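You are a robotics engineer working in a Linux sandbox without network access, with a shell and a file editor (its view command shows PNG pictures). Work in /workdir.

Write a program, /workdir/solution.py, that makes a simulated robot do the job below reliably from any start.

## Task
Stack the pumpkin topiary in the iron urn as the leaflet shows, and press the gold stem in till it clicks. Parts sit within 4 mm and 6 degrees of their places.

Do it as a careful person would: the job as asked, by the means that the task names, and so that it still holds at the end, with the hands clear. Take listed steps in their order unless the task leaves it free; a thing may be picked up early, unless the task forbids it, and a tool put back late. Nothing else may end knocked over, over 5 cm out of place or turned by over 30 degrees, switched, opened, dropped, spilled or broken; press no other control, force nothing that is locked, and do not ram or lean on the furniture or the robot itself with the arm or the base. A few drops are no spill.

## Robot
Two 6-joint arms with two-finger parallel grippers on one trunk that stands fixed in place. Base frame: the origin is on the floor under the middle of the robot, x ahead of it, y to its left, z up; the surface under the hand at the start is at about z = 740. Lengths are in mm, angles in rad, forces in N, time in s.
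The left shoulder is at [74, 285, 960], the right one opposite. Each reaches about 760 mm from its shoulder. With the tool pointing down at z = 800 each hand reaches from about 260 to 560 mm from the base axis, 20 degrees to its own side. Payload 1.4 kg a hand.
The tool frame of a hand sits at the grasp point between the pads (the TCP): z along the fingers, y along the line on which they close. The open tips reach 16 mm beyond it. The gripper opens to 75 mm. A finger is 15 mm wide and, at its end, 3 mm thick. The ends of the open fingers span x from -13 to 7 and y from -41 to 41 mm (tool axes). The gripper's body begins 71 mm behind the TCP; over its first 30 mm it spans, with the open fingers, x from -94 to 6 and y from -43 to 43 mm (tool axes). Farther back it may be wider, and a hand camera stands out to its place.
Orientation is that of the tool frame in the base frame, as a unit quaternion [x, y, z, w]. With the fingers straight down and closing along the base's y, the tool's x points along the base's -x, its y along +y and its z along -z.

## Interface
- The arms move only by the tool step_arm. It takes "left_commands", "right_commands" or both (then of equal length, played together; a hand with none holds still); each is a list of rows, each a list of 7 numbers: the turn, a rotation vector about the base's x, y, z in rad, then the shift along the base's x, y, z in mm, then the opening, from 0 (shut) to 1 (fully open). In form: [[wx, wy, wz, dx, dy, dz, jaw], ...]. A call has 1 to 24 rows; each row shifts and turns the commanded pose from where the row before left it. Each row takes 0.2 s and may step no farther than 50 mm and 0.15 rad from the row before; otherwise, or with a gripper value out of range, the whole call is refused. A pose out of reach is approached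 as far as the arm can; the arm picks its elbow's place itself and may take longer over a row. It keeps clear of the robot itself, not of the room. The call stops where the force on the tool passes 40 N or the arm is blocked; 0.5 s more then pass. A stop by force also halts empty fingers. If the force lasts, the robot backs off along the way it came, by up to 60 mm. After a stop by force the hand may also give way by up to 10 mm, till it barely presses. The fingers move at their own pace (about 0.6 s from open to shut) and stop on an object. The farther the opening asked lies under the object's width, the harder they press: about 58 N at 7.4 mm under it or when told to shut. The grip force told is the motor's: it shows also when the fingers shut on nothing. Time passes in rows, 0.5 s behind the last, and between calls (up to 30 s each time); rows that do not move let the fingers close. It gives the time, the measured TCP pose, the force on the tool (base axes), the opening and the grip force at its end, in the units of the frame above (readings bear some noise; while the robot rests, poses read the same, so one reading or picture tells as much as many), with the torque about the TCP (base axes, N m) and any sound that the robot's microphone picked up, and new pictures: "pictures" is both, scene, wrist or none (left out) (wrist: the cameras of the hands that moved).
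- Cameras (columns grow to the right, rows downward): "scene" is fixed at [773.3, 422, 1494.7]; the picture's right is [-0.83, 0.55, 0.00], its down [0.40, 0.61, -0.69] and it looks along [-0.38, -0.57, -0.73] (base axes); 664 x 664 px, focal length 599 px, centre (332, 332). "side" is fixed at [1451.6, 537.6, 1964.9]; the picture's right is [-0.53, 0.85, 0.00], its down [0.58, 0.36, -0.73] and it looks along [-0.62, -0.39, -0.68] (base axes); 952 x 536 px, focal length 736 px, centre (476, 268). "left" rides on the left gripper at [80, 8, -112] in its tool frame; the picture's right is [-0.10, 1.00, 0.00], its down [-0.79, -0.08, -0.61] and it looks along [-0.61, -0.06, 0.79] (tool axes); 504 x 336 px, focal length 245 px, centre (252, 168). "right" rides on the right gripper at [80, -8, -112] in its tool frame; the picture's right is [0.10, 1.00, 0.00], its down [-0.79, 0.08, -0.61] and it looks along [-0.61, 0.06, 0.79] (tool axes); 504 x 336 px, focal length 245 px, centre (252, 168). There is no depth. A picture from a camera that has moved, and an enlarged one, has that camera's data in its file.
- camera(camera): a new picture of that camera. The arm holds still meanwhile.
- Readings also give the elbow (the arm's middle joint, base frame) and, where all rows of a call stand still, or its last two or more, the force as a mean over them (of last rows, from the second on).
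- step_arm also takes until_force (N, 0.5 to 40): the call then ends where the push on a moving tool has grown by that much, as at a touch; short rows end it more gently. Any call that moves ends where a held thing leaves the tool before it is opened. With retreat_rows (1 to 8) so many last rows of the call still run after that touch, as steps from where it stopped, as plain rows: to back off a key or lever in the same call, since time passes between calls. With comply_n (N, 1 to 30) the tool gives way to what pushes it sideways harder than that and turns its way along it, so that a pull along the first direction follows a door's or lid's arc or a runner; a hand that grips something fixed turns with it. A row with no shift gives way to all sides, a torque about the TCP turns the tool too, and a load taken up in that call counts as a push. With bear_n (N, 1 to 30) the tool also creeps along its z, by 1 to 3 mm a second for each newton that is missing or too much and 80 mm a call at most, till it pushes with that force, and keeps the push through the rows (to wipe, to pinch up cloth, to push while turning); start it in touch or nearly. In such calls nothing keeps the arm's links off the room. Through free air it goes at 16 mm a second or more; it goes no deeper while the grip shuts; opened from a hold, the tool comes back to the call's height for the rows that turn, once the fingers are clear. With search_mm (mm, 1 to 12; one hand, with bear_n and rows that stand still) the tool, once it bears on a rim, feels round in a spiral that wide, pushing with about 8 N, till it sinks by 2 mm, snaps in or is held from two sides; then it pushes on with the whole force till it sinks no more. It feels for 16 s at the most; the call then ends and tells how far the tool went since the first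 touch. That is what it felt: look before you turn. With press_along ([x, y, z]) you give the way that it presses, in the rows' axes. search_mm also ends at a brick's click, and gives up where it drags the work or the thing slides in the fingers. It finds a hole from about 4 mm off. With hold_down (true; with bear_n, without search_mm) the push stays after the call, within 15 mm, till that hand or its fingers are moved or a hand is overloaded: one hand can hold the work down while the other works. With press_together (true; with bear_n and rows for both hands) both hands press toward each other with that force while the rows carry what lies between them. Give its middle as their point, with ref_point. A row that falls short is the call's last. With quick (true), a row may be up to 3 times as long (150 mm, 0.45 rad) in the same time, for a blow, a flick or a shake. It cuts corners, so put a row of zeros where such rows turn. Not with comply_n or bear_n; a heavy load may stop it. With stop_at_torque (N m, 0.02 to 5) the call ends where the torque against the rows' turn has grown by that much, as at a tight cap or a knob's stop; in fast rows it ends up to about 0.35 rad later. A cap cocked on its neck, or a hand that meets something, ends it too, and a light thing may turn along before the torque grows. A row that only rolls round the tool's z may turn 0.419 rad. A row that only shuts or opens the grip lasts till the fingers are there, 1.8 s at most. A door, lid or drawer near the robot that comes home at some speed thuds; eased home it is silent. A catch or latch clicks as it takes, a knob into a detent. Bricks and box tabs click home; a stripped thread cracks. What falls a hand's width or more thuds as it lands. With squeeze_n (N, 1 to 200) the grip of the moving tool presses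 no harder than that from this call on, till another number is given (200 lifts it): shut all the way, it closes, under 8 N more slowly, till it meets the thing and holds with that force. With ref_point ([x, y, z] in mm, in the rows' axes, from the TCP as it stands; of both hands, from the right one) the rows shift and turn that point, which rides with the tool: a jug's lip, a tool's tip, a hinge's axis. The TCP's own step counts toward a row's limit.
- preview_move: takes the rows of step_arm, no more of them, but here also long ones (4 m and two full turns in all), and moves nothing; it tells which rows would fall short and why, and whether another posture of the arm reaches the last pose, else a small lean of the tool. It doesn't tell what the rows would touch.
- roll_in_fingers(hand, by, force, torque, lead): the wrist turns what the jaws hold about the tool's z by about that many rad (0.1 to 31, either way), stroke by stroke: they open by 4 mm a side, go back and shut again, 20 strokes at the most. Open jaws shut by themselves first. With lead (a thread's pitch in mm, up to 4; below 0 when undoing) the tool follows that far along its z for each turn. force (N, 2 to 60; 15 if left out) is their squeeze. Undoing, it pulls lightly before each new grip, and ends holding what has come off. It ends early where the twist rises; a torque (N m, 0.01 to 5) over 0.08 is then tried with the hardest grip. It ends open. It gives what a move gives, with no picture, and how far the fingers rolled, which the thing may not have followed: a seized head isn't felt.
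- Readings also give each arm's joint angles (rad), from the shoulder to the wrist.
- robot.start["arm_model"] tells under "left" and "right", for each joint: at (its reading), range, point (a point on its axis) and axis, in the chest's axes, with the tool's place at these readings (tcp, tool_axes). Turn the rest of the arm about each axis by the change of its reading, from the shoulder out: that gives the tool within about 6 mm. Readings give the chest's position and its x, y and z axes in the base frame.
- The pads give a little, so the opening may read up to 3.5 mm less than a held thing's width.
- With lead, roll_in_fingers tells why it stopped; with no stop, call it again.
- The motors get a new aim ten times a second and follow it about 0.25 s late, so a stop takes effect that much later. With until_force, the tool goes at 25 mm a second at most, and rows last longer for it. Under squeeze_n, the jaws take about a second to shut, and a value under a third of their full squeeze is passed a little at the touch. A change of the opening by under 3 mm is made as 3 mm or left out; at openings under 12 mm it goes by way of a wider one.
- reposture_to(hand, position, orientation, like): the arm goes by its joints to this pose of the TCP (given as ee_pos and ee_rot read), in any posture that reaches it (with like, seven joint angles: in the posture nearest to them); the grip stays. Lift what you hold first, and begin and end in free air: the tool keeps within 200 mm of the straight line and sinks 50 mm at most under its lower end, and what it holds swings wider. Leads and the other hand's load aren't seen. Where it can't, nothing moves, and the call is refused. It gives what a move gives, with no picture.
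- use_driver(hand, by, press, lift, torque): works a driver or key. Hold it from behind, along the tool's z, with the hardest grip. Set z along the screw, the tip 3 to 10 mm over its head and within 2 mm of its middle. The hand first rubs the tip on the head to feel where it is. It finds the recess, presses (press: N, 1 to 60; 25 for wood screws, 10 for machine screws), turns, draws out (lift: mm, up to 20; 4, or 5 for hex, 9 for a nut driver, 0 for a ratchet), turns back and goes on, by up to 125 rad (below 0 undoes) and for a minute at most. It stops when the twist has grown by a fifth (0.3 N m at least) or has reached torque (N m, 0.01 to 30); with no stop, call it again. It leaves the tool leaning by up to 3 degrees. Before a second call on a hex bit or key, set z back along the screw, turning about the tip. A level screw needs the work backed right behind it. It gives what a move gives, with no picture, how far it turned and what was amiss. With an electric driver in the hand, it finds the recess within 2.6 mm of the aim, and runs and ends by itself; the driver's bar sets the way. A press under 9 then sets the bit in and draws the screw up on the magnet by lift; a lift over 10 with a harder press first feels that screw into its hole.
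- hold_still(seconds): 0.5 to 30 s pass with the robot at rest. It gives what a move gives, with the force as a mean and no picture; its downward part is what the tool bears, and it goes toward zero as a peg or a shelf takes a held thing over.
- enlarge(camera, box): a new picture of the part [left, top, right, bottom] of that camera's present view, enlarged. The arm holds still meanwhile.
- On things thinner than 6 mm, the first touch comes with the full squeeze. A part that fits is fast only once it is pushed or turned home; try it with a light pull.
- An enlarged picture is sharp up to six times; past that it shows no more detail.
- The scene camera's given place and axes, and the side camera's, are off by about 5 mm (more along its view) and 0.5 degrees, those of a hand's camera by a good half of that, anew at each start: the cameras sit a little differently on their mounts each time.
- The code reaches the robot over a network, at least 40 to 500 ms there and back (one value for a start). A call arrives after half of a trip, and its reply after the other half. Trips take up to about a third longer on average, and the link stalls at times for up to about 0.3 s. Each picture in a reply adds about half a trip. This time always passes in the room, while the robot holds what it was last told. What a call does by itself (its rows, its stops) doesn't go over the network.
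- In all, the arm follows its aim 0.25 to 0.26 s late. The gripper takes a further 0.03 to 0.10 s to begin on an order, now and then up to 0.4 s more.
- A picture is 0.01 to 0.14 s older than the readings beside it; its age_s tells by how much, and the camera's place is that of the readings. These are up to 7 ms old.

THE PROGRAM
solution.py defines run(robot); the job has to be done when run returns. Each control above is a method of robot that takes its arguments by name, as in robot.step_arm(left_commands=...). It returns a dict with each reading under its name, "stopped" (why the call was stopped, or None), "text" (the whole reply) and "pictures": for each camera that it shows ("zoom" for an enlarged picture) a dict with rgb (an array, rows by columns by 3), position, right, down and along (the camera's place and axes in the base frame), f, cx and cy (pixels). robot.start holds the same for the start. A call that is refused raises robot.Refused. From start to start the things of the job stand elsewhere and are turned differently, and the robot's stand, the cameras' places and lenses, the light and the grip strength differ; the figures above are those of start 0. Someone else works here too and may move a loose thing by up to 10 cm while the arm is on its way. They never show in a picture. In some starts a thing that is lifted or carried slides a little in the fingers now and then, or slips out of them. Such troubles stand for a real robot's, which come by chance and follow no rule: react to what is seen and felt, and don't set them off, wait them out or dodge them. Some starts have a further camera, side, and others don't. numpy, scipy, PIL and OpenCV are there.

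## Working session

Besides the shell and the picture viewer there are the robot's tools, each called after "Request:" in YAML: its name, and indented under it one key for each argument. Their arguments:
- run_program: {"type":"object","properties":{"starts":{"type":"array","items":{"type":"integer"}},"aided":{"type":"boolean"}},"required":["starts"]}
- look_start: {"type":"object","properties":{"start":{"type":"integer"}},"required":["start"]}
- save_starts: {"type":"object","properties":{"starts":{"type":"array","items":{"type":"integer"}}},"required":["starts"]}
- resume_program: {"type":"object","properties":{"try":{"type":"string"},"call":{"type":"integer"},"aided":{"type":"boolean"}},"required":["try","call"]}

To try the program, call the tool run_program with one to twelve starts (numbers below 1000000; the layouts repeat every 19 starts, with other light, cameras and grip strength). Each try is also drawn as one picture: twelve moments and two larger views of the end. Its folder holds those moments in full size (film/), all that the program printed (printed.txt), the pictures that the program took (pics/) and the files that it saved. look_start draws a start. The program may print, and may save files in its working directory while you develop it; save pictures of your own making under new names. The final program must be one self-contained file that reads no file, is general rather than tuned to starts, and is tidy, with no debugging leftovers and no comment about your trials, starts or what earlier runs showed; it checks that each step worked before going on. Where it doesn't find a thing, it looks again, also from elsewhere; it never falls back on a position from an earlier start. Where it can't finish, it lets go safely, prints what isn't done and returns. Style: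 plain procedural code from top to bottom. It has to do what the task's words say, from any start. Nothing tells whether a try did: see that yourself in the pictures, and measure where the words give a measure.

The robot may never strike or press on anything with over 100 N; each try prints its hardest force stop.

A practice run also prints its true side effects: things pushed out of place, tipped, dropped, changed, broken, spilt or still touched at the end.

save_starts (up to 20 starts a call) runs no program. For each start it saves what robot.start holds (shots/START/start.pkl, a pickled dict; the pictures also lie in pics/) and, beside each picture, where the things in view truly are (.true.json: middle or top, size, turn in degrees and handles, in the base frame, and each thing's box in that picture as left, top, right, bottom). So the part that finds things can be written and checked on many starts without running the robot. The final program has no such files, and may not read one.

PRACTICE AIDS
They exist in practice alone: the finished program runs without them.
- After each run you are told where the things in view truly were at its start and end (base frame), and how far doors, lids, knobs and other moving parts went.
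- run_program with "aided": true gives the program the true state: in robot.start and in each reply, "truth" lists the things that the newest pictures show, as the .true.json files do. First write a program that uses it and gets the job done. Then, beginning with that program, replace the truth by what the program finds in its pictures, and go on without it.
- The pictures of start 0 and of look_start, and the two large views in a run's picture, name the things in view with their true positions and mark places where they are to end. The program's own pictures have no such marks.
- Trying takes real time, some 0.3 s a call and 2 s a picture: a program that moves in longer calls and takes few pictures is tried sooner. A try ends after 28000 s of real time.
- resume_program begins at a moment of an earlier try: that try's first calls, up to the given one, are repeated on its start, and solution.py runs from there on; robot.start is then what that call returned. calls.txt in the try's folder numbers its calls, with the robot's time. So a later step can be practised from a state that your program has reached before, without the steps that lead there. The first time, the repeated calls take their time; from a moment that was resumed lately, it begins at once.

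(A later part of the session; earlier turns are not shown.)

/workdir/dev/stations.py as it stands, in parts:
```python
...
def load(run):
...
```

```bash
cd /workdir && cat parts/8_job*
```

```text
# ---------------------------------------------------------------- the job

# The leaflet's steps: each part, and the height of its place over the urn's foot.
STACK = (("dowel", 79.5), ("red collar", 98), ("orange pumpkin", 112),
         ("dowel", 145.5), ("yellow collar", 164), ("white pumpkin", 178),
         ("dowel", 205.5), ("brown collar", 224), ("green pumpkin", 238), ("gold stem", 278))
ON_TABLE = ("red collar", "yellow collar", "orange pumpkin", "urn", "white pumpkin",
            "green pumpkin", "brown collar", "dowel holder", "stem rest", "gold stem")
TABLE_MIDDLE = np.array([450.0, 0.0, TABLE])


def fixed_cameras():
    return [camera for camera in lenses if camera not in SIDE]


def watch(hand, target, keep_off, ahead=()):
    """Bring an arm to a high posture on its own side, with its camera on the target."""
    return any(travel(hand, joints) for joints in viewpoints(hand, target, keep_off, ahead)[:5])


def stack_top():
    """The highest thing of the stack, and the middle of its top."""
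    names = ["urn"] + [name for name in found() if parents[name] == "urn"]
    tops = [carry(where(name), [(0, 0, extent(name)[2])])[0] for name in names]
    return max(zip(names, tops), key=lambda entry: entry[1][Z])


def rest(hand, ahead=()):
    """Take an arm out of the other one's way, to where it watches the stack."""
    target = stack_top()[1] if "urn" in poses else TABLE_MIDDLE
    return (watch(hand, target, 190, ahead) or watch(hand, target, 110, ahead)
            or watch(hand, TABLE_MIDDLE + (0, 400 * SIDE[hand], 0), 0, ahead))


def move_arm(hand, tool):
    """Bring the tool to a pose far off; if the other arm is in the way, that one goes first."""
    goal, other = joints_for(hand, tool), OTHER[hand]
    if not np.isfinite(goal).all():
        return False
    ahead = np.linspace(read_joints(hand), goal, 7)[3:]
    balls = arm_balls(other, FULL_OPENING)
    if clearances(other, read_joints(other)[None], balls, ([], claim(hand, ahead)))[1].min() < 25:
        rest(other, ahead)
    return travel(hand, goal)


def search_for(names, cameras):
    """Seek these things in a whole picture of each camera; returns those still missing."""
    for camera in cameras:
        if any(name not in poses for name in names):
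            picture = snapshot(camera)
            sight_all(picture)
            for name in names:
                if name not in poses:
                    seek(picture, name)
    return [name for name in names if name not in poses]


def search_around(names, rounds):
    """Go on seeking with the hands' cameras on ever other parts of the table."""
    for _ in range(rounds):
        for hand in SIDE:
            if any(name not in poses for name in names) and held(hand) is None:
                watch(hand, TABLE_MIDDLE + random.uniform((-220, -60, 0), (120, 400, 0)) * (1, SIDE[hand], 1), 0)
                search_for(names, [hand, "scene"])
                rest(hand)
    return [name for name in names if name not in poses]


def find_stack(before):
    """The urn's moss, by which it is sought, may be covered: look for the stack near where it was."""
    assume("urn", before, None, doubt(30, 0.15, 0.15, 12))
    parts = ["urn"] + [name for name in found() if parents[name] == "urn"]
    return any([look(camera, *parts, margin=100) & set(parts) for camera in lenses])


def find_again(name, cameras):
    """Seek a thing that isn't where it was; of the turns that look alike it keeps the nearest."""
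    before = where(name) if name in found() else None
    poses.pop(name, None)
    if search_for([name], cameras + fixed_cameras()):
        return name == "urn" and find_stack(before)
    if before is not None and kind(name) in ("urn", "holder"):
        period = SYMMETRY[kind(name)]
        turn = heading(before) - heading(poses[name])
        poses[name] = poses[name] @ spin(Z, period * np.round(turn / period))
    return True


def survey():
    """Find the things, and get to know the arms' errors by them."""
    pictures = {camera: snapshot(camera) for camera in lenses}
    for hand in SIDE:
        sight(pictures[hand], TOOL[hand])
    places = leaflet_places()
    evidence = sum(leaflet_evidence(picture, places) for picture in pictures.values())
    assume("leaflet", places[evidence.argmax()], None, doubt(1, 1, 1, 1))
    for name in ON_TABLE:
        seek(pictures["scene"], name)
    for hand in SIDE:
        sight_all(pictures[hand])
    for hand in SIDE:
        rest(hand)
    search_for(ON_TABLE, fixed_cameras())
    for hand in SIDE:
        watch(hand, TABLE_MIDDLE + (-40, 170 * SIDE[hand], 0), 60)
        picture = snapshot(hand)
        sight(picture, TOOL[hand])
        sight_all(picture)
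        for name in ON_TABLE:
            if name not in poses:
                seek(picture, name)
        rest(hand)
    search_for(ON_TABLE, list(lenses))
    search_around(ON_TABLE, 1)
    missing = search_around([name for name in ON_TABLE if name != "stem rest"], 4)
    for dowel, x in zip(DOWELS, (-55, 0, 55)):
        assume(dowel, shift(x, 0, 6), "dowel holder", doubt(0.4, 0.3, 1.0, 0.1))
    if not missing:
        now["area"] = ConvexHull([where(name)[:2, 3] for name in found()])
    return missing


def choose_front():
    """The urn's foot is square; count as its front the side that suits the stem best."""
    fronts = [poses["urn"] @ spin(Z, turn) for turn in (0, 90 * DEG)]
    name, height = STACK[-1]
    costs = [best_plan(name, front @ shift(0, 0, height), entry_of(name, height))[0] for front in fronts]
    poses["urn"] = fronts[int(np.argmin(costs))]


def place_of(height):
    """A place on the stack: upright, over the middle of what is now its top."""
    urn, top = where("urn"), stack_top()[1]
    return pose(urn[:3, :3], np.r_[top[:2], urn[Z, 3] + height])


def entry_of(name, height):
    """How far a part goes down from where it first meets the stack."""
    top = max([extent("urn")[2]] + [below + extent(DOWELS[0] if part == "dowel" else part)[2]
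                                    for part, below in STACK if below < height])
    return top - height - extent(name)[1]


def pick(hand, name, grasp):
    """Come over a thing, check that it is still there, grip it and lift it."""
    set_jaw(hand, open_width(name))
    hover = shift(0, 0, hover_height(name))
    if not move_arm(hand, hover @ where(name) @ grasp):
        return False
    group = [name] + ["dowel holder"] * (parents[name] == "dowel holder")
    if not look(hand, *group) & set(group) and not sight_all(snapshot(hand)) & set(group):
        find_again(group[-1], [hand])
        return False
    for share, tolerance in ((1, 4), (0.45, 2)):
        if not reach(hand, shift(0, 0, share * hover_height(name)) @ where(name) @ grasp, tolerance):
            return False
    if not look(hand, name) & set(group) or not reach(hand, where(name) @ grasp):
        reach(hand, hover @ where(name) @ grasp, 3)
        return False
    support = parents[name]
    set_jaw(hand, 0, squeeze_n=60 if kind(name) == "stem" else 40)
    send(hand, [STILL] * 3)
    hand_over(name, TOOL[hand])
    if not holding(hand):
        let_go(hand, name, support)
        loosen(name, doubt(4, 1, 1, 6))
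        return False
    grip = grasp[:3, 3] + grasp[:3, 2] * 8
    poses[name][Y, 3] -= carry(poses[name], [grip])[0, Y]
    loosen(name, freedom(name) * (0.8 if kind(name) == "stem" else 0.35))
    if support:
        loosen(support, doubt(1, 0, 0, 1))
    reach(hand, hover @ where(TOOL[hand]), 3)
    return holding(hand)


def lay_down(hand, name, spot, drop=0.0):
    """Put what the hand holds on the table; it may be let go a little above it."""
    if not move_arm(hand, tool_for(name, spot, drop + 30)) or not holding(hand):
        return False
    loosen(name, freedom(name) / 2)
    look(hand, name)
    if not reach(hand, tool_for(name, spot, drop + 8), 2):
        return False
    lower(hand, name, shift(0, 0, drop) @ spot, -9)
    if not holding(hand):
        return False
    let_go(hand, name, None)
    settled = pose(spot[:3, :3], np.r_[poses[name][:2, 3], spot[Z, 3]])
    assume(name, settled, None, resting_poses(name)[1] * (0.3, 0.3, 1, 1, 1, 1))
    look(hand, name)
    return True


def put_aside(hand):
    """Free a hand of what it holds, on the handiest free spot; forget what it has lost."""
    name = held(hand)
    send(hand, [STILL] * 4)
    for drop in (0, 0, 4, 4, 12, 30):
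        if holding(hand):
            spots = free_spots(name, 400)
            seats = shift(0, 0, drop) @ spots, norm(spots[:, :3, 3] - where(name)[:3, 3], axis=1) / 300
            cost, seat = placing_costs(hand, name, inv(poses[name])[None], seats, 16, obstacles(name))
            if np.isfinite(cost[0]) and lay_down(hand, name, shift(0, 0, -drop) @ seat[0], drop):
                return
    if not holding(hand):
        del poses[name]
        set_jaw(hand, FULL_OPENING)


def cross_check(hand, *names):
    """See these things from the hand and from elsewhere, till two cameras have shown each."""
    counts = dict.fromkeys(names, 0)
    for camera in [hand, OTHER[hand]] + fixed_cameras():
        if min(counts.values()) < 2:
            for name in look(camera, *names) & set(names):
                counts[name] += 1
    return counts


def line_up(hand, name, height):
    """Hold a part just over its place, by what the cameras show; returns its seat, or None."""
    base, entry, clearance = stack_top()[0], entry_of(name, height), 14
    for _ in range(4):
        frames, penalties = seats_at(name, place_of(height), lax=True)
        penalties = penalties + [0.3 * norm(gap(where(name), frame)[3:]) for frame in frames]
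        cost, seat = placing_costs(hand, name, inv(poses[name])[None], (frames, penalties), entry,
                                   obstacles(name, base))
        if not np.isfinite(cost[0]):
            return None
        turn, tool = inv(place_of(height)) @ seat[0], tool_for(name, seat[0], entry + clearance)
        step = gap(where(TOOL[hand]), tool)
        if norm(step[:3]) + 150 * norm(step[3:]) > 30:
            move_arm(hand, tool)
        if not holding(hand) or not reach(hand, tool, 2 if clearance > 5 else 1):
            return None
        loosen(name, freedom(name) * (0.5 if clearance > 5 else 0.15))
        views = cross_check(hand, name, base)
        if not views[base]:
            find_again("urn", [OTHER[hand]])
        if not views[name] or not views[base]:
            return None
        miss = gap(where(name), place_of(height) @ turn)
        if clearance <= 5 and norm(miss[:2]) < 2.5 and norm(miss[3:]) < 3 * DEG:
            break
        clearance = 5 if norm(miss[:2]) < 7 and norm(miss[3:]) < 5 * DEG else 14
    return place_of(height) @ turn


def unsettle():
    """A touch may shift and turn whatever is on the stack."""
    loosen("urn", doubt(0.3, 0, 0, 0.3))
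    for name in found():
        if parents[name] == "urn":
            loosen(name, doubt(0.7, 0.1, 0.5, 2.5))


def centre(hand, name, seat):
    """Bring a part that is on the stack onto the urn's axis, so that the play doesn't add up."""
    offset = where("urn")[:2, 3] - seat[:2, 3]
    reach(hand, tool_for(name, shift(*offset) @ seat, 0.8), 0.6)


def centre_top(hand):
    """By the stem that has clicked in, bring the top of the stack onto the urn's axis."""
    for _ in range(3):
        loosen("gold stem", freedom("gold stem") / 3)
        cross_check(hand, "gold stem", "green pumpkin")
        offset = where("urn")[:2, 3] - where("gold stem")[:2, 3]
        if norm(offset) < 1:
            return
        reach(hand, shift(*offset) @ where(TOOL[hand]), 0.6)
        unsettle()


def insert(hand, name, height):
    """Set a held part on the stack; if it doesn't go down all the way, lift it and aim anew."""
    stem, entry = kind(name) == "stem", entry_of(name, height)
    for _ in range(5):
        if not holding(hand) or (stem and now[hand + "_opening"] > grip_width(name) + 1):
            break
        seat = line_up(hand, name, height)
        if seat is None or not reach(hand, tool_for(name, seat, entry + 3.5), 0.6):
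            continue
        now["clicked"] = False
        lower(hand, name, seat, entry)
        if stem and height_over(name, seat) < 5:
            press(hand, name, seat)
        unsettle()
        if now["clicked"] if stem else holding(hand) and height_over(name, seat) < 2.5:
            centre_top(hand) if stem else centre(hand, name, seat)
            let_go(hand, name, "urn")
            poses[name][Z, 3] = height
            loosen(name, doubt(0.5, 1.0, 1.5, 2))
            return True
        reach(hand, shift(0, 0, entry + 12 - height_over(name, seat)) @ where(TOOL[hand]), 3)
    return False


def misfit(name, height):
    """How far a part is from its place, as a share of the 4 mm and 6 degrees allowed."""
    frame = relative(name, "urn")[0]
    return max(norm(frame[:3, 3] - (0, 0, height)) / 4, lean(frame) / (6 * DEG))


def watch_stack():
    """Keep both hands' cameras on the stack as it grows."""
    for hand in SIDE:
        points = carry(inv(where(hand)), stack_top()[1] + [(0, 0, -20), (0, 0, 50)])
        if not in_view(lenses[hand], project(lenses[hand], points), 25).all():
            rest(hand)


def add_part(name, height):
    """Bring one part to its place, and see that it sits there."""
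    allowed = 0.75
    for _ in range(10):
        for lost in [thing for thing in ("dowel holder", name) if thing not in poses]:
            if not find_again(lost, list(SIDE)) and search_around([lost], 3):
                return False
        watch_stack()
        cost, hand, grasp, spot = best_plan(name, place_of(height), entry_of(name, height))
        if not np.isfinite(cost):
            for hand in SIDE:
                rest(hand)
                sight_all(snapshot(hand))
            continue
        moved = pick(hand, name, grasp) and (insert(hand, name, height) if spot is None
                                             else lay_down(hand, name, spot))
        if not moved:
            now["failed"].setdefault((hand, name), []).append(grasp)
        if held(hand):
            put_aside(hand)
        if held(hand):
            return False
        stacked = moved and spot is None
        views = cross_check(hand, name)[name] if stacked else 0
        rest(hand)
        if stacked and kind(name) == "stem":
            return True
        if stacked and not views and not cross_check(hand, name)[name]:
            del poses[name]
        elif stacked and misfit(name, height) < allowed:
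            return True
        elif stacked:
            allowed = min(allowed + 0.15, 1)
    return False


def handiest_dowel(height):
    loose = [name for name in DOWELS if name in found() and parents[name] != "urn"]
    seats = seats_at("dowel", place_of(height))
    return min(loose, key=lambda name: best_transfer(name, seats, entry_of(name, height))[0])


def run(robot):
    begin(robot)
    missing = survey()
    if missing:
        print("Not done: nothing is stacked, as these were not found:", ", ".join(missing))
        return
    choose_front()
    heights = {}
    for number, (part, height) in enumerate(STACK):
        name = handiest_dowel(height) if part == "dowel" else part
        if not add_part(name, height):
            print("Not done:", ", ".join(part for part, _ in STACK[number:]))
            return
        heights[name] = height
    shown = [name for name in heights if name not in DOWELS]
    for camera in lenses:
        look(camera, "urn", *shown)
    askew = [name for name in shown if misfit(name, heights[name]) > 1]
    if askew:
        print("Not done: the stem has clicked in, but these sit askew:", ", ".join(askew))
    else:
        print("The topiary is stacked and the stem has clicked in.")
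```

```bash
cd /workdir && cat parts/4_vision* parts/5_find*
```

```text
# ---------------------------------------------------------------- pictures

# Hues as (log red/green, log blue/green), counted from a neutral grey.
GREY_FROM_TABLE = np.array([0.11, -0.08])
HUES = {"urn": (-0.08, -0.4), "red": (0.75, -0.21), "yellow": (0.2, -0.66),
        "brown": (0.3, -0.27), "orange": (0.53, -0.57), "green": (-0.11, -0.24),
        "gold": (0.22, -0.48), "wood": (0.19, -0.33)}


def snapshot(camera, box=None):
    """A new picture, whole or enlarged, prepared for edges and colours."""
    if box is None:
        shot = take_readings(now["robot"].camera(camera=camera))["pictures"][camera]
    else:
        shot = take_readings(now["robot"].enlarge(camera=camera, box=box))["pictures"]["zoom"]
    logs = np.log(cv2.GaussianBlur(shot["rgb"].astype(np.float32), (0, 0), 0.8) + 12)
    light = logs.mean(2, keepdims=True)
    picture = {"camera": camera, "f": shot["f"], "centre": np.array([shot["cx"], shot["cy"]]),
               "size": np.array(logs.shape[1::-1]), "contrast": 2 * logs - 1.4 * light,
               "colour": np.dstack([logs[..., ::2] - logs[..., 1:2], light]), "tints": {}}
    if "table" not in lenses[camera]:
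        colours = picture["colour"].reshape(-1, 3)
        blue = colours[:, 1] - colours[:, 0]
        lenses[camera]["table"] = np.median(colours[blue > np.percentile(blue, 93) - 0.06], 0)
    picture["colour"] -= lenses[camera]["table"]
    return picture


def paint_of(name):
    first = name.split()[0]
    return ("dark" if name in TOOL.values() else "white" if first in ("white", "leaflet")
            else first if first in HUES else "wood")


def tint(picture, paint):
    """For each pixel, how well it matches a colour, from 0 to 1."""
    if paint not in picture["tints"]:
        hue, light = picture["colour"][..., :2] - GREY_FROM_TABLE, picture["colour"][..., 2]
        if paint in HUES:
            a, b = HUES[paint]
            length = np.hypot(a, b)
            misfit = np.hypot((hue @ (a, b) / length ** 2 - 1) / 0.3,
                              hue @ (b, -a) / length / (0.03 + 0.07 * length))
        elif paint == "white":
            misfit = np.hypot(norm(hue - (0.03, -0.06), axis=2) / 0.06, np.minimum(light, 0) / 0.3)
        elif paint == "dark":
            misfit = np.hypot(norm(hue, axis=2) / 0.1, np.maximum(light + 0.8, 0) / 0.2)
        else:
            misfit = norm(hue + GREY_FROM_TABLE, axis=2) / 0.04
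        picture["tints"][paint] = np.minimum(1.6 * np.exp(-misfit ** 2 / 2), 1).astype(np.float32)
    return picture["tints"][paint]


def project(lens, points):
    return points[..., :2] / np.maximum(points[..., 2:], 1) * lens["f"] + lens["centre"]


def in_view(lens, pixels, border=0):
    return ((pixels > border) & (pixels < lens["size"] - border)).all(-1)


def sample(image, pixels):
    """The image's values at an array (rows, columns, 2) of places."""
    return cv2.remap(image, (pixels - 0.5).astype(np.float32), None, cv2.INTER_LINEAR)


def mesh_of(name):
    return MESHES[name] if name in MESHES else fingers_mesh(now[name.split()[0] + "_opening"])


def scenery(camera):
    """All that can block a camera's view, in its frame: named meshes, and the arms' balls."""
    into = inv(where(camera))
    solids = [(name, mesh_of(name), into @ where(name)) for name in found() + list(TOOL.values())]
    solids += [(None, GRIPPER_BODY, into @ where(tool)) for tool in TOOL.values()]
    solids.append((None, PLATFORM_MESH, into @ PLATFORM))
    balls = []
    for hand in SIDE:
        thick = arm_balls(hand, 0)
        thick = thick[thick[:, 4] > 30]
        balls.append(np.c_[carry(into, balls_at(hand, read_joints(hand), thick)), thick[:, 4]])
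    return [(name, carry(frame, mesh["points"]), mesh["faces"])
            for name, mesh, frame in solids], np.vstack(balls)


def pass_balls(points, balls):
    """Which of the sight lines to these points run through one of the balls."""
    share = np.clip(points @ balls[:, :3].T / (points ** 2).sum(1, keepdims=True), 0, 1)
    return (norm(share[..., None] * points[:, None] - balls[:, :3], axis=2) < balls[:, 3]).any(1)


def pass_mesh(points, corners, faces):
    """Which of the sight lines to these points run through a mesh."""
    middle = corners.mean(0)
    near = pass_balls(points, np.r_[middle, norm(corners - middle, axis=1).max()][None])
    if near.any():
        triangles = corners[faces]
        duals = np.cross(triangles[:, [1, 2, 0]], triangles[:, [2, 0, 1]])
        volume = (triangles[:, 0] * duals[:, 0]).sum(1)
        duals = (duals[volume < 0] / volume[volume < 0, None, None]).astype(np.float32)
        a, b, c = (points[near].astype(np.float32) @ duals[:, i].T for i in range(3))
        near[near] = ((a > 0) & (b > 0) & (c > 0) & (a + b + c > 1)).any(1)
    return near


def outline(picture, name, seen, blockers):
    """Points on the visible outline of a thing at a pose in the camera's frame, or None."""
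    mesh = mesh_of(name)
    corners = carry(seen, mesh["points"])
    pixels = project(picture, corners)
    if corners[:, 2].min() < 20 or not in_view(picture, pixels).any():
        return None
    a, b, c = pixels[mesh["faces"]].transpose(1, 2, 0)
    front = (b - a)[0] * (c - a)[1] < (b - a)[1] * (c - a)[0]
    first, second = front[mesh["edges"][:, 2:]].T
    drawn = (first != second) | (mesh["crease"] & first)
    ends = np.where(first[:, None], mesh["edges"][:, :2], mesh["edges"][:, 1::-1])[drawn]
    runs = pixels[ends[:, 1]] - pixels[ends[:, 0]]
    lengths = norm(runs, axis=1) + 1e-9
    pitch = max(2.5, lengths.sum() / 320)
    marks = np.arange(pitch / 2, lengths.sum(), pitch)
    edge = np.searchsorted(np.cumsum(lengths), marks)
    share = ((np.cumsum(lengths)[edge] - marks) / lengths[edge])[:, None]
    points = corners[ends[edge, 0]] * share + corners[ends[edge, 1]] * (1 - share)
    normals = np.c_[-runs[edge, 1], runs[edge, 0]] / lengths[edge, None]
    probes = (points + np.c_[0.03 * normals, np.zeros(len(edge))]) * (1 - 1 / points[:, 2:])
    shown = ~pass_mesh(probes, corners, mesh["faces"])
    possible = shown.sum()
    shown &= in_view(picture, project(picture, points), 4) & ~pass_balls(probes, blockers[1])
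    for other, other_corners, faces in blockers[0]:
        if other != name and shown.any():
            shown[shown] = ~pass_mesh(probes[shown], other_corners, faces)
    if shown.sum() < max(16, 0.15 * possible):
        return None
    return {"points": carry(inv(seen), points[shown]), "normals": normals[shown],
            "paint": mesh["paint"][drawn][edge][shown], "share": shown.sum() / possible}


def search(picture, name, line, expected, spread):
    """Slide the outline over the picture to where it best encloses the thing's colour."""
    points = carry(expected, line["points"])
    middle = points.mean(0)
    scale = picture["f"] / middle[2]
    to_pixels = scale * np.c_[np.eye(2), -middle[:2] / middle[2]]
    to_pixels = np.c_[to_pixels, -to_pixels @ crossing(middle - expected[:3, 3])]
    cell = max(1.0, 0.7 * scale)
    blur = to_pixels @ spread @ to_pixels.T
    reach = int(min(3.5 * np.sqrt(np.diag(blur).max()) / cell, 110))
    if line["paint"].sum() < 12 or reach < 3:
        return 0.0, expected
    inset = max(1.5, 2.0 * scale)
    pad = reach + 4
    small = cv2.resize(tint(picture, paint_of(name)), None, fx=1 / cell, fy=1 / cell,
                       interpolation=cv2.INTER_AREA)
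    small = np.pad(small, pad)
    pixels, normals = project(picture, points)[line["paint"]], line["normals"][line["paint"]]
    score = np.zeros((2 * reach + 1,) * 2, np.float32)
    for sign in (1, -1):
        for u, v in ((pixels - sign * inset * normals) / cell).astype(int) + pad - reach:
            score += sign / len(pixels) * small[v:v + len(score), u:u + len(score)]
    offsets = cell * np.c_[tuple(grid(*[np.arange(-reach, reach + 1)] * 2)[::-1])]
    settle = inv(blur + np.eye(2) * cell ** 2 / 4)
    score = score.ravel() - 0.01 * (offsets @ settle * offsets).sum(1)
    best = score.argmax()
    return score[best], nudged(expected, spread @ to_pixels.T @ settle @ offsets[best])


def find_edges(picture, pixels, normals, width):
    """The offset along each normal to the likeliest edge, and how clear that edge is."""
    steps = np.arange(-int(2.5 * width + 4), int(2.5 * width + 4) + 1.0)
    lines = pixels[:, None] + normals[:, None] * steps[:, None]
    sideways = (normals[:, ::-1] * (-1, 1))[:, None]
    profile = sum(sample(picture["contrast"], lines + k * sideways) for k in (-1.2, 0, 1.2)) / 3
    slope = norm(profile[:, 2:] - profile[:, :-2], axis=2)
    before, peak, after = slope[:, :-2], slope[:, 1:-1], slope[:, 2:]
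    merit = np.minimum(peak, 0.5) * (peak > before) * (peak >= after)
    merit = merit * np.exp(-(steps[2:-2] / width) ** 2 / 2)
    best = np.arange(len(pixels)), merit.argmax(1)
    fine = (before - after)[best] / (2 * (before + after - 2 * peak)[best] - 1e-9)
    return steps[2:-2][best[1]] + np.clip(fine, -0.5, 0.5), np.clip(merit[best] / 0.13 - 0.3, 0, 1)


def fit_outline(picture, name, seen, expected, spread, blockers):
    """Draw a thing's outline onto the picture's edges; tells how well it lies there."""
    scale = picture["f"] / seen[2, 3]
    size = np.ptp(mesh_of(name)["points"], axis=0).max()
    final = max(0.9, 0.3 * scale)
    first = scale * (0.7 + size / 2 * np.sqrt(np.diag(spread)[3:].max()))
    for count, width in enumerate(np.geomspace(np.clip(first, 2 * final, 12), final, 8)):
        if count in (0, 4):
            line = outline(picture, name, seen, blockers)
            if line is None:
                return None
        points, normals = carry(seen, line["points"]), line["normals"]
        pixels = project(picture, points)
        offset, clarity = find_edges(picture, pixels, normals, 1.3 * width)
        push = np.c_[normals, -(normals * points[:, :2]).sum(1) / points[:, 2]]
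        push *= picture["f"] / points[:, 2:]
        rows = np.c_[push, np.cross(points - seen[:3, 3], push)]
        trust = clarity / (width ** 2 + offset ** 2) * min(1, 150 / len(offset))
        weight, pull = rows.T @ (rows * trust[:, None]), rows.T @ (trust * offset)
        linearised, so_far = seen, gap(expected, seen)
        total = spread @ np.linalg.solve(np.eye(6) + weight @ spread, pull + weight @ so_far)
        seen = nudged(expected, total)
    inside = (pixels - max(1.5, 1.5 * scale) * normals)[line["paint"]]
    colour = sample(tint(picture, paint_of(name)), inside[None]).mean() if len(inside) > 11 else 1
    support = (clarity * np.exp(-(offset / final) ** 2 / 2)).mean()
    return {"support": support, "colour": colour, "merit": support + 0.5 * min(colour, 0.4),
            "surprise": total @ np.linalg.solve(spread, total), "share": line["share"],
            "measured": (linearised, weight, pull)}


def model_noise(picture, name, seen):
    """What no fit gets rid of: slight errors of shape, which look most like depth and tilt."""
    distance = norm(seen[:3, 3])
    along = np.outer(seen[:3, 3], seen[:3, 3]) / distance ** 2
    slip = 0.1 + 0.15 * distance / picture["f"]
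    share = slip / np.cbrt(np.ptp(mesh_of(name)["points"], axis=0).prod())
    noise = np.diag([slip ** 2] * 3 + [(0.003 + share) ** 2] * 3)
    noise[:3, :3] += along * (2 * distance * share) ** 2
    noise[3:, 3:] += (np.eye(3) - along) * (3 * share) ** 2
    return noise


def best_fit(picture, name, guesses, slack, blockers):
    """The best fit of a thing's outline near any of the guesses, given extra slack; or None."""
    before, starts, fits = poses[name], [], []
    for guess in guesses:
        poses[name] = guess
        expected, nudges = relative(name, picture["camera"])
        line = outline(picture, name, expected, blockers)
        if line is not None:
            noise, own = model_noise(picture, name, expected), nudges[:, SLOT[name]] * slack
            spread = nudges @ covariance @ nudges.T + own @ own.T + noise
            starts.append((*search(picture, name, line, expected, spread),
                           expected, spread, guess, noise))
    poses[name] = before
    for _, seen, expected, spread, guess, noise in sorted(starts, key=lambda start: -start[0])[:6]:
        fit = fit_outline(picture, name, seen, expected, spread, blockers)
        if fit:
            fits.append({**fit, "guess": guess, "noise": noise, "slack": slack})
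    return max(fits, key=lambda fit: fit["merit"] - (fit["surprise"] > 30), default=None)


def freedom(name):
    """How far a thing may shift unnoticed: in the fingers, on a support or on the table."""
    if name in TOOL.values():
        return TOOL_PLAY
    if parents[name] in TOOL.values():
        return doubt(2, 2, 7, 7)
    if parents[name]:
        return doubt(0.8, 0.5, 1.2, 5)
    return doubt(3, 0.5, 8, 8) if kind(name) in ("stem", "dowel") else doubt(2.5, 0, 0, 4)


def accept(picture, name, fit):
    poses[name] = fit["guess"]
    loosen(name, fit["slack"])
    absorb(name, picture["camera"], *fit["measured"], fit["noise"])


def sight(picture, name):
    """Look for a thing where it is expected, and refine the estimate by it if it is there."""
    blockers = scenery(picture["camera"])
    fit = best_fit(picture, name, [poses[name]], np.zeros(6), blockers)
    if fit and (fit["surprise"] > 12 or fit["support"] < 0.6):
        shifted = best_fit(picture, name, [poses[name]], freedom(name), blockers)
        if fit["surprise"] > 12 or (shifted and shifted["support"] > fit["support"] + 0.1):
            fit = shifted
    if not fit or fit["merit"] < 0.6 + 0.05 * fit["slack"].any() or fit["surprise"] > 25:
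        return False
    accept(picture, name, fit)
    return True


def sight_all(picture, last=()):
    """Refine the estimate by all the things that show large enough; returns their names."""
    into, sizes = inv(where(picture["camera"])), {}
    for name in found():
        pixels = project(picture, carry(into @ where(name), MESHES[name]["points"]))
        if name != "leaflet" and in_view(picture, pixels).mean() > 0.25:
            sizes[name] = np.ptp(pixels, axis=0).max()
    order = sorted(sizes, key=lambda name: (name in last, -sizes[name]))
    return {name for name in order if sizes[name] > 28 and sight(picture, name)}


def box_around(camera, points, margin):
    """The part of a camera's view that shows these points with a margin in mm, or None."""
    lens, points = lenses[camera], carry(inv(where(camera)), points)
    pixels = project(lens, points)
    if points[:, 2].min() < 20 or in_view(lens, pixels).mean() < 0.3:
        return None
    scale = lens["f"] / points[:, 2].mean()
    half = np.ptp(pixels, axis=0) / 2 + margin * scale
    half = lens["size"] / 2 * min(1, max((2 * half / lens["size"]).max(), 1 / 6, scale / 5))
    middle = np.clip((pixels.min(0) + pixels.max(0)) / 2, half, lens["size"] - half)
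    return [int(value) for value in np.r_[middle - half, middle + half].round()]


def look(camera, *names, margin=15):
    """Take a close picture of these things and refine the estimate; returns what was seen."""
    points = np.vstack([carry(where(name), MESHES[name]["points"]) for name in names])
    box = box_around(camera, points, margin)
    return set() if box is None else sight_all(snapshot(camera, box), names)


# ---------------------------------------------------------------- finding things

SYMMETRY = {"urn": 90 * DEG, "collar": 60 * DEG, "pumpkin": 36 * DEG, "holder": 180 * DEG,
            "rest": 0, "dowel": 0, "stem": 180 * DEG}


def kind(name):
    return name.split()[-1]


def attitudes(name):
    """The ways a thing rests on a table at the origin, and the turn after which each repeats."""
    if kind(name) == "stem":
        return [(shift(0, 11 * side, 9.6) @ spin(X, side * 105.5 * DEG) @ spin(Z, side * 30 * DEG),
                 360 * DEG) for side in (1, -1)]
    if kind(name) == "dowel":
        return [(shift(0, 23.5, 4.9) @ spin(X, 90 * DEG), 180 * DEG)]
    return [(np.eye(4), SYMMETRY[kind(name)])]


def resting_poses(name):
    """Poses near enough to any way that the thing may rest, and the doubt about each."""
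    small = kind(name) in ("stem", "dowel")
    rests = [spin(Z, yaw) @ attitude for attitude, period in attitudes(name)
             for yaw in np.arange(0, max(period - 0.01, 0.01), (20 if small else 12) * DEG)]
    if kind(name) == "stem":
        return rests, doubt(15, 0.7, 6, 10)
    return rests, doubt(15, 0.15, 0.15, 8 if len(rests) > 1 else 0.1)


def candidates(picture, name):
    """Places on the table where the picture shows a patch of the thing's colour and size."""
    into, colour = inv(where(picture["camera"])), tint(picture, paint_of(name)).copy()
    for other in found():
        points = carry(into @ where(other), MESHES[other]["points"])
        if points[:, 2].min() > 20:
            hull = cv2.convexHull(project(picture, points).astype(np.int32))
            cv2.fillConvexPoly(colour, hull, 0)
            cv2.polylines(colour, [hull], True, 0, 3)
    radius, height = {"urn": (40, 95), "collar": (45, 3), "pumpkin": (28, 25), "holder": (50, 18),
                      "rest": (20, 12), "dowel": (13, 5), "stem": (13, 7)}[kind(name)]
    xs, ys = np.arange(100, 900, 2.5), np.arange(-750, 750, 2.5)
    spots = np.c_[(*grid(xs, ys), np.full(len(xs) * len(ys), TABLE + height))]
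    plan = sample(colour, project(picture, carry(into, spots)).reshape(len(xs), len(ys), 2))
    score = (cv2.GaussianBlur(plan, (0, 0), 0.55 * radius / 2.5)
             - cv2.GaussianBlur(plan, (0, 0), 1.2 * radius / 2.5))
    peaks = (score == cv2.dilate(score, np.ones((15, 15)))) & (score > max(0.1, score.max() / 3))
    return spots[peaks.ravel()][np.argsort(-score[peaks])[:3]]


def seek(picture, name):
    """Find a thing anew in a whole picture, checking each candidate on an enlarged one."""
    camera = picture["camera"]
    poses.pop(name, None)
    rests, deviations = resting_poses(name)
    needed = {"holder": 0.8, "rest": 0.7, "dowel": 0.65, "stem": 0.58}.get(kind(name), 0.5)
    for x, y, _ in candidates(picture, name):
        guesses = [shift(x, y, TABLE) @ rest for rest in rests]
        points = np.vstack([carry(guess, MESHES[name]["points"][::3]) for guess in guesses])
        box = box_around(camera, points, 25)
        if box is not None:
            close = snapshot(camera, box)
            assume(name, guesses[0], None, deviations)
            fit = best_fit(close, name, guesses, np.zeros(6), scenery(camera))
            if (fit and fit["support"] > needed and fit["colour"] > 0.35 and fit["share"] > 0.55
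                    and fit["surprise"] < 30):
                accept(close, name, fit)
                return True
            del poses[name]
    return False


def leaflet_places():
    x, y, turn = grid(np.arange(300, 1000, 15), np.arange(-700, 700, 20), np.arange(-45, 46, 5))
    return shift(x, y, TABLE) @ spin(Z, np.arctan2(y, x) / 2 + (turn - 90) * DEG)


def leaflet_evidence(picture, places):
    """How well the picture shows a white board, with table around its foot, at each place."""
    across, up = grid(np.linspace(-195, 195, 7), (12, 60, 150, 260))
    board = carry(LEAFLET_FACE, np.c_[across, 0 * up, up])
    around = np.r_[np.c_[np.linspace(-195, 195, 7), np.full(7, -18), np.zeros(7)],
                   carry(LEAFLET_FACE, [(x, 0, z) for x in (-230, 230) for z in (5, 40, 80, 120)])]
    white, blue = tint(picture, "white"), tint(picture, "table")
    frames, evidence = (inv(where(picture["camera"])) @ places).astype(np.float32), 0
    for points, votes in ((board, 0.5 * white - 2 * blue), (around, blue - white)):
        pixels = project(picture, carry(frames, points.astype(np.float32)))
        u, v = np.moveaxis(np.clip(pixels, 0, picture["size"] - 1).astype(int), -1, 0)
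        evidence = evidence + (cv2.blur(votes, (3, 3))[v, u] * in_view(picture, pixels)).sum(1)
    return evidence
```

```bash
cd /workdir && cat dev/p1.py; echo ------; cat /tmp/b3.py; echo ------; cat dev/hooks.py; echo -----; cat dev/rp.py; cat mk.sh; ls runs | tail -30
```

```text
exec(open('/workdir/dev/lib.py').read())
places=leaflet_places()
def setup(s,side=1):
    R=Fake(load_start(s));begin(R);pic=snapshot('scene');ev=leaflet_evidence(pic,places)
    assume('leaflet',places[ev.argmax()],None,doubt(1,1,1,1));d=0
    for t in shot_truth(s):
        n=tname(t);T=shift(*t['centre'][:2],t['foot_top_z'][0])@spin(Z,t['yaw']*DEG)
        if n=='dowel': n=DOWELS[d];d+=1
        if n=='gold stem': T=shift(*t['centre'][:2],740)@spin(Z,(t['yaw']+8)*DEG)@attitudes(n)[0][0]
        if n!='leaflet': assume(n,T,None,doubt(1,1,1,1))
    now['failed']={}
    now["area"] = ConvexHull([where(name)[:2, 3] for name in found()])
def setq(h,q):
    T=shoulder(h)@link_frames(q)[6];now[h+'_ee_pos']=T[:3,3];now[h+'_ee_rot']=Rotation.from_matrix(T[:3,:3]).as_quat()
    a=q*(-SIDE[h],1,1,1,SIDE[h],SIDE[h])+(0,0,0,0,np.pi/2,0);now[h+'_joint angles']=[a[0],a[1],0,*a[2:]]
PATHS=[]
def travel(h,q):
    p=find_path(h,q,True);PATHS.append(len(p) if p else 0)
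    if p: setq(h,q)
    else:
        balls=np.r_[arm_balls(h,now[h+'_opening']),load_balls(h)];J=np.linspace(read_joints(h),q,12);c,r=clearances(h,J,balls,surroundings(h))
        print('\n',h,J[0],J[-1]);[print(r[i].min().round(),balls[r[i].argmin()],c[i,r[i].argmin()].round()) for i in range(12)]
    return bool(p)
if __name__=='__main__':
  for s in map(int,sys.argv[1:]):
    setup(s);out=[];t0=time.time();PATHS.clear()
    ok=[rest(h) for h in SIDE];print(s,ok,where('urn')[:2,3],[where(h)[:3,3].round() for h in SIDE],end='')
    choose_front()
    for n,z in STACK:
        if n=='dowel': n=handiest_dowel(z)
        o=n[:3]
        for k in range(3):
            c,h,g,spot=best_plan(n,place_of(z),entry_of(n,z))
            o+=' %s%.1f/%d'%(h[0],c,np.degrees(np.arccos(-g[2,2]))) if h and c<99 else ' ----'
            if not c<99: break
            a=move_arm(h,shift(0,0,hover_height(n))@where(n)@g);assume(n,inv(g),TOOL[h],doubt(1,1,1,1))
            e=entry_of(n,z) if spot is None else 16
            seat=spot if spot is not None else placing_costs(h,n,g[None],seats_at(n,place_of(z),True),e,obstacles(n))[1][0]
            b=move_arm(h,shift(0,0,e+14)@seat@g);assume(n,seat,None,doubt(1,1,1,1));setq(h,joints_for(h,way_out(seat@g,hover_height(n))))
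            if spot is None: hand_over(n,'urn')
            c=rest(h);o+='' if a and b and c else ' PATH%d%d%d'%(a,b,c)
            if spot is None: break
        assume(n,shift(0,0,z),'urn',doubt(1,1,1,1));out.append(o)
    print('  %.0fs'%(time.time()-t0),' | '.join(out),''.join(map(str,PATHS)),flush=True)
------
exec(open('/workdir/dev/p1.py').read().split("if __name__")[0])
setup(0); [rest(h) for h in SIDE]
for m,z in STACK[:6]:
    if m!='dowel': assume(m,shift(0,0,z),'urn',doubt(1,1,1,1))
name=[d for d in DOWELS if where(d)[0,3]<180][0]; 
for d in DOWELS:
    if d!=name: del poses[d]
T=where(name).copy()
for dx in (0,-4,-8):
  poses[name]=shift(dx)@T
  for hand in SIDE:
    tools,costs=grasps(hand,name); st=pick_stations(name,where(name)@tools); rough=station_costs(hand,name,st); ok=np.isfinite(rough)
    if not ok.any(): print(hand,'none'); continue
    b=arm_balls(hand,open_width(name)); R=np.array([clearances(hand,joints_for(hand,s[ok]),b,obstacles(name))[1] for s in st]); m=R.min((0,2))
    print(dx,hand,ok.sum(),(m>0.4).sum())
    for i in np.argsort(-m)[:3]:
        k,j=np.unravel_index(R[:,i].argmin(),R[:,i].shape); g=(where(name)@tools[ok][i])
        print('    ',m[i].round(1),'station',k,b[j],'z',g[:3,2],'x',g[:3,0],joints_for(hand,g),rough[ok][i].round(1))
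------


# ================= development hooks =================
import pickle, time, functools, traceback
np.set_printoptions(precision=2, suppress=True, linewidth=220)
OUT = open('out.txt', 'w'); STATES = []; DEPTH = [0]; CALLS = [0]; TRUTH = {}
def say(*a): print('%6.1f' % now.get('time', 0), '  ' * DEPTH[0], *a, file=OUT, flush=True)
def brief(x):
    if isinstance(x, np.ndarray):
        if x.shape == (4, 4): return 'P%s/%.0f/%.0f' % (x[:3, 3].round(1), np.degrees(lean(x)), np.degrees(heading(x)))
        return str(x) if x.size < 8 else 'arr%s' % (x.shape,)
    if isinstance(x, (tuple, list)): return '(' + ', '.join(brief(y) for y in x[:10]) + ')'
    if isinstance(x, set): return '{' + ','.join(sorted(n[:3] + n.split()[-1][:1] for n in x)) + '}'
    if isinstance(x, dict): return x.get('camera') or str(list(x.values()))[:40]
    if isinstance(x, float): return '%.2f' % x
    return str(x)
def trace(fn, enter=False, extra=None, skip=lambda r: False):
    f = globals()[fn]
    def g(*a, **k):
        if enter: say('>', fn, *[brief(x) for x in a]); DEPTH[0] += 1
        t = time.process_time()
        try: r = f(*a, **k)
        finally: DEPTH[0] -= enter
        if not skip(r): say('<' if enter else '-', fn, *([] if enter else [brief(x) for x in a]), '=', brief(r), extra(*a) if extra else '', '[%.1fs]' % (time.process_time() - t) if time.process_time() - t > 2 else '')
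        return r
    globals()[fn] = g
TN = {'iron topiary urn': 'urn', 'red leaf collar': 'red collar', 'yellow leaf collar': 'yellow collar', 'brown leaf collar': 'brown collar', 'large orange stacking pumpkin': 'orange pumpkin', 'medium white stacking pumpkin': 'white pumpkin', 'small green stacking pumpkin': 'green pumpkin', 'topiary leaflet': 'leaflet'}
def middle(n):
    P = MESHES[n]['points']; c = (P.min(0) + P.max(0)) / 2 if kind(n) != 'stem' else np.array([2, 0, 13.3])
    return carry(where(n), [c])[0]
def err(n):
    if n not in found(): return '--'
    T = now.get('truth') or []; T = T['things'] if isinstance(T, dict) else T
    ts = [t for t in T if TN.get(t['name'], t['name']) == ('dowel' if n in DOWELS else n)]
    if not ts: return ''
    t = min(ts, key=lambda t: norm(t['centre'] - middle(n)))
    return 'e%s t%d/%d' % ((middle(n) - t['centre']).round(1), np.degrees(lean(where(n))), t['tilt'])
_take = take_readings
def take_readings(reply):
    CALLS[0] += 1
    odd = [l for l in reply['text'].split('\n') if not l.startswith(('left_', 'right_', 'chest', 'time', 'left joints', 'right joints', 'truth')) and 'pictures' not in reply or False]
    odd = [l for l in reply['text'].split('\n') if any(w in l for w in ('reach', 'stop', 'sound', 'click', 'thud', 'hear', 'left the')) and not l.startswith('stops so')]
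    if odd or reply.get('stopped'): say('!!', CALLS[0], reply.get('stopped'), odd)
    return _take(reply)
_snap = snapshot
def snapshot(camera, box=None):
    p = _snap(camera, box)
    STATES.append(dict(call=CALLS[0], camera=camera, f=p['f'], centre=p['centre'], now={k: v for k, v in now.items() if k not in ('robot', 'pictures', 'text', 'area')}, poses={k: v.copy() for k, v in poses.items()}, parents=dict(parents), errors={k: v.copy() for k, v in errors.items()}, lenses={k: dict(v) for k, v in lenses.items()}, cov=covariance[np.triu_indices(len(covariance))].copy()))
    if 'area' in now: STATES[-1]['area_pts'] = now['area'].points
    say('pic', CALLS[0], camera, box); return p
_fit = fit_outline; FITS = []
def fit_outline(*a):
    r = _fit(*a)
    if r: FITS.append(r)
    return r
_sight = sight
def sight(picture, name, *a, **k):
    FITS.clear(); r = _sight(picture, name, *a, **k)
    if FITS:
        f = max(FITS, key=lambda f: f['support'])
        say('    ', 'ok ' if r else 'NO ', name, '+' * (len(FITS) > 1), 'sup %.2f col %.2f sur %.1f sh %.2f' % (f['support'], f['colour'], f['surprise'], f['share']), err(name) if name in MESHES else '')
    return r
def hinfo(hand, *a): return 'tcp %s F %s open %.1f' % (where(TOOL[hand])[:3, 3].round(1), now[hand + '_ft_force'], now[hand + '_opening'])
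for fn in ('survey', 'add_part', 'pick', 'insert', 'line_up', 'lay_down', 'put_aside', 'find_again', 'search_around'): trace(fn, True)
for fn in ('best_transfer', 'best_detour', 'seek', 'watch', 'choose_front', 'holding'): trace(fn, skip=lambda r, fn=fn: fn == 'holding' and r)
for fn in (): trace(fn)
trace('misfit', extra=lambda n, h: brief(relative(n, 'urn')[0]) + ' ' + err(n))
trace('cross_check'); trace('centre', True); trace('centre_top', True)
trace('travel', extra=hinfo); trace('find_path', skip=lambda r: r is not None and len(r) == 2)
trace('reach', extra=lambda h, t, *a: 'miss %s' % (gap(where(TOOL[h]), t) * [1, 1, 1, 57, 57, 57]).round(1))
SEAT = []
def off(): return ' off %s' % (gap(SEAT[1], where(SEAT[0])) * [1, 1, 1, 57, 57, 57]).round(1)
_lower = lower
def lower(h, n, s, *a, **k):
    SEAT[:] = n, s
    return _lower(h, n, s, *a, **k)
trace('lower', True, extra=lambda h, n, s, *a: off()); trace('press', True, extra=lambda h, n, s, *a: off()); trace('find_stack', True)
trace('set_jaw', extra=hinfo)
_send = send
def send(hand, steps, **k):
    r = _send(hand, steps, **k)
    if any(f.name in ('lower', 'press') for f in traceback.extract_stack()[-3:]): say(' step', (sum(steps) * [1, 1, 1, 57, 57, 57]).round(1), 'F', now[hand + '_ft_force'], off())
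    return r
_run = run
def run(robot):
    try: _run(robot)
    except Exception: say(traceback.format_exc()); print(traceback.format_exc()[-600:])
    finally:
        say('errors', {k: np.degrees(v).round(1) for k, v in errors.items()}, 'cpu', time.process_time())
        with open('states.pkl', 'wb') as f: pickle.dump(STATES, f)
-----
"""replay helper: from rp import *; R=Run('010_start2'); p=R.load(748)"""
import sys,pickle,glob,json,numpy as np,cv2
from PIL import Image
np.set_printoptions(precision=2, suppress=True, linewidth=200)
src="\n\n".join(open(f).read() for f in sorted(glob.glob('/workdir/parts/[0-9]_*.py')))
exec(compile(src,'sol','exec'))
sys.path.insert(0,'/workdir/dev')
from vw import mont
class Fake:
    def camera(s,camera): return {"text":"","pictures":{camera:s.shot}}
    def enlarge(s,camera,box): return {"text":"","pictures":{"zoom":s.shot}}
class Run:
    def __init__(s,run):
        s.run=run; s.S={st['call']:st for st in pickle.load(open(f'/workdir/runs/{run}/states.pkl','rb'))}
    def restore(s,call):
        st=s.S[call]
        for t,k in ((poses,'poses'),(parents,'parents'),(errors,'errors'),(lenses,'lenses')):
            t.clear(); t.update({a:(b.copy() if hasattr(b,'copy') else b) for a,b in st[k].items()})
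        covariance[:]=0; covariance[np.triu_indices(len(covariance))]=st['cov']; covariance[:]+=np.triu(covariance,1).T
        now.clear(); now.update(st['now'])
        if len(found())>5: now['area']=ConvexHull([where(n)[:2,3] for n in found()]) if 'area_pts' not in st else ConvexHull(st['area_pts'])
    def pic(s,call,restore=True):
        st=s.S[call]
        if restore: s.restore(call)
        else: take_readings({"text":""}|{k:v for k,v in st['now'].items() if k.startswith(('left_','right_','time','truth'))})
        f=sorted([x for x in glob.glob(f'/workdir/runs/{s.run}/pics/*.png') if '/000_' not in x],key=lambda x:int(x.split('/')[-1].split('_')[0]))[sorted(s.S).index(call)]
        rgb=np.array(Image.open(f).convert('RGB')); r=Fake(); r.shot=dict(rgb=rgb,f=st['f'],cx=st['centre'][0],cy=st['centre'][1]); now['robot']=r
        p=snapshot(st['camera']); p['rgb']=rgb; return p
def draw(p,names=None,k=1):
    im=cv2.resize(p['rgb'],None,fx=k,fy=k,interpolation=cv2.INTER_CUBIC); b=scenery(p['camera'])
    for n in names or found():
        e=relative(n,p['camera'])[0]; l=outline(p,n,e,b)
        if l:
            for u,v in project(p,carry(e,l['points']))*k: cv2.circle(im,(int(u),int(v)),0,(0,255,255),-1)
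    return im
TN = {'iron topiary urn': 'urn', 'red leaf collar': 'red collar', 'yellow leaf collar': 'yellow collar', 'brown leaf collar': 'brown collar', 'large orange stacking pumpkin': 'orange pumpkin', 'medium white stacking pumpkin': 'white pumpkin', 'small green stacking pumpkin': 'green pumpkin', 'topiary leaflet': 'leaflet'}
def middle(n):
    P = MESHES[n]['points']; c = (P.min(0) + P.max(0)) / 2 if kind(n) != 'stem' else np.array([2, 0, 13.3])
    return carry(where(n), [c])[0]
def err(n):
    T = now.get('truth') or []; T = T['things'] if isinstance(T, dict) else T
    ts = [t for t in T if TN.get(t['name'], t['name']) == ('dowel' if n in DOWELS else n)]
    if not ts or n not in found(): return ''
    t = min(ts, key=lambda t: norm(t['centre'] - middle(n)))
    return 'e%s t%d/%d' % ((middle(n) - t['centre']).round(1), np.degrees(lean(where(n))), t['tilt'])
VERB=[True]
_bf=best_fit
def best_fit(p,name,g,slack,b):
    f=_bf(p,name,g,slack,b)
    if f and VERB[0] in (True,name): print('     fit',name,'slack' if slack.any() else 'tight','sup %.2f col %.2f sur %.1f sh %.2f'%(f['support'],f['colour'],f['surprise'],f['share']))
    return f
#!/bin/bash
cd /workdir; python - "$@" <<'P'
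import glob,sys
s="\n\n".join(open(f).read().rstrip("\n")+"\n" for f in sorted(glob.glob('parts/[0-9]_*.py')))
for f in sys.argv[1:]: s+=open(f'dev/{f}.py').read()
open('solution.py','w').write(s)
P
002_start13
005_start4
006_start4
006_start8
007_start4
008_start4
009_start0
010_start2
010_start7
011_start2
011_start7
011_start9
012_start1
012_start12
012_start2
012_start5
012_start7
012_start8
013_start0
013_start1
013_start10
013_start11
013_start14
013_start18
013_start3
013_start4
013_start6
013_start8
```

View /workdir/start0/pics/000_scene.png

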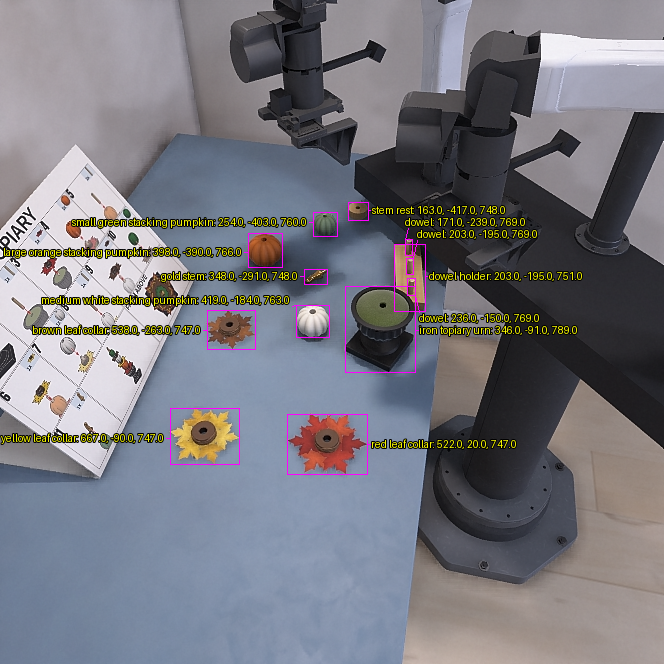

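```bash
cd /workdir && python - <<'P'
import pickle,glob
r={}
for f in glob.glob('shots/*/start.pkl'):
    s=int(f.split('/')[1]); d=pickle.load(open(f,'rb')); r[s]='side' in d['pictures']
print('no side:',sorted(s for s in r if not r[s])); print('side:',sorted(s for s in r if r[s]))
P
python dev/sum.py 013 900
```

```text
no side: []
side: [0, 1, 2, 3, 4, 5, 6, 7, 8, 9, 10, 11, 12, 13, 14, 15, 16, 17, 18, 19, 20, 21, 22, 23, 24, 25, 26, 27, 28, 29, 30, 31, 32, 33, 34, 35, 36, 37, 1000, 2001, 3002, 4003, 5004, 6005, 7006, 8007, 9008, 10009, 123456, 234567, 345678, 456789, 567890, 678901, 789012, 890123, 901234, 999999]
start0 |thi |red |ora |sec find_again@240 find_again!240 pick!240 find_again@253 |yel |whi |fir
start1 |fir |red |ora |sec |yel |whi |thi pick!579 |bro |gre |gol lay_down@849
start10 |fir |red |ora |sec |yel |whi misfit0.61@417 |thi |bro |gre again@641 |gol <blocked@738> again@750 <blocked@777> again@795 <blocked@816> again@832 <blocked@856> again@876 <blocked@900> insert!905 put_aside@905 lay_down@906 lay_down@960 <blocked@1043> again@1064 <blocked@1084> again@1095 <blocked@1115> again@1130 <blocked@1154> again@1166 <blocked@1190> insert!1194 put_aside@1194 lay_down@1196 <blocked@1292> again@1305 <blocked@1332> again@1345 <blocked@1370> again@1379 <blocked@1405> again@1416 <blocked@1437> insert!1442 put_aside@1442 lay_down@1443 pick!1473 <blocked@1550> again@1564 <blocked@1580> again@1592 <blocked@1616> again@1630 <blocked@1657> again@1676 <blocked@1698> insert!1703 put_aside@1703 add_part!1704
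start11 |thi |red |ora |sec |yel |whi |fir pick!519 |bro find_again@618 pick!618 |gre |gol lay_down@798 <blocked@922> again@936 <blocked@971> again@988 <blocked@1023> again@1038 <blocked@1073> again@1091 <blocked@1123> insert!1128 put_aside@1128 lay_down@1129 <blocked@1234> again@1258 <blocked@1285> again@1300 <blocked@1330> again@1346 <blocked@1373> again@1389 <blocked@1420> insert!1425 put_aside@1425 lay_down@1427 <blocked@1545> again@1559 <blocked@1590> again@1611 <blocked@1644> again@1656 <blocked@1689> again@1703 <blocked@1737> insert!1742 put_aside@1742 lay_down@1744 <blocked@1866> again@1879 misfit0.61@1940 misfit1.29@1940 misfit0.83@1940 misfit0.72@1940
start14 |fir |red |ora |sec |yel |whi |thi |bro |gre |gol lay_down@636 lay_down!647 put_aside@647 lay_down@649
start18 |thi again@114 |red |ora |sec <thud@293> lost@297 line!297 lost@297 insert!297 put_aside@297 lost@299 find_again@305 find_again!305 lay_down@408 |yel |whi |fir |bro |gre |gol <blocked@930> again@941 misfit0.63@993 misfit0.61@993
start3 |sec |red |ora line!193 |thi |yel |whi find_again@349 pick!349 |fir |bro |gre line!571 |gol lay_down@622 <blocked@712> again@728 <blocked@748> again@758 <blocked@769> again@783 <blocked@802> again@814 <blocked@830> insert!834 put_aside@834 lay_down@835 <reach@883> <blocked@884> <reach@889> line!889 <blocked@889> <reach@893> line!894 <blocked@894> <reach@897> line!898 <blocked@898> <reach@903> line!904 <reach@904> <blocked@905> <reach@909> line!910 insert!910 put_aside@910 lay_down@911 lay_down@957 <blocked@1025> again@1043 <blocked@1063> again@1073 <blocked@1096> again@1115 <blocked@1134> again@1151 <blocked@1173> insert!1177 put_aside@1177 lay_down@1178 <blocked@1247> again@1264 <blocked@1280> again@1293 <blocked@1314> again@1325 <blocked@1347> again@1358 <blocked@1377>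 insert!1382 put_aside@1382 lay_down@1383 lay_down@1427 <blocked@1503> again@1514 <blocked@1531> again@1545 <blocked@15
start4 |thi |red |ora |sec |yel |whi <topped in row 8 (left hand): the held thing left t@342> lost@345 pick!345 put_aside@345 lost@346 find_again@354 |fir |bro |gre |gol lay_down@608 <topped in row 6 (left hand): the held thing left t@643> lost@645 pick!645 put_aside@645 lost@646 find_again@655
start6 |fir |red |ora |sec |yel |whi |thi |bro |gre |gol pick!634 lay_down@666 lay_down!676 put_aside@676 add_part!678
start8 |fir |red |ora |sec |yel |whi |thi |bro |gre |gol
```

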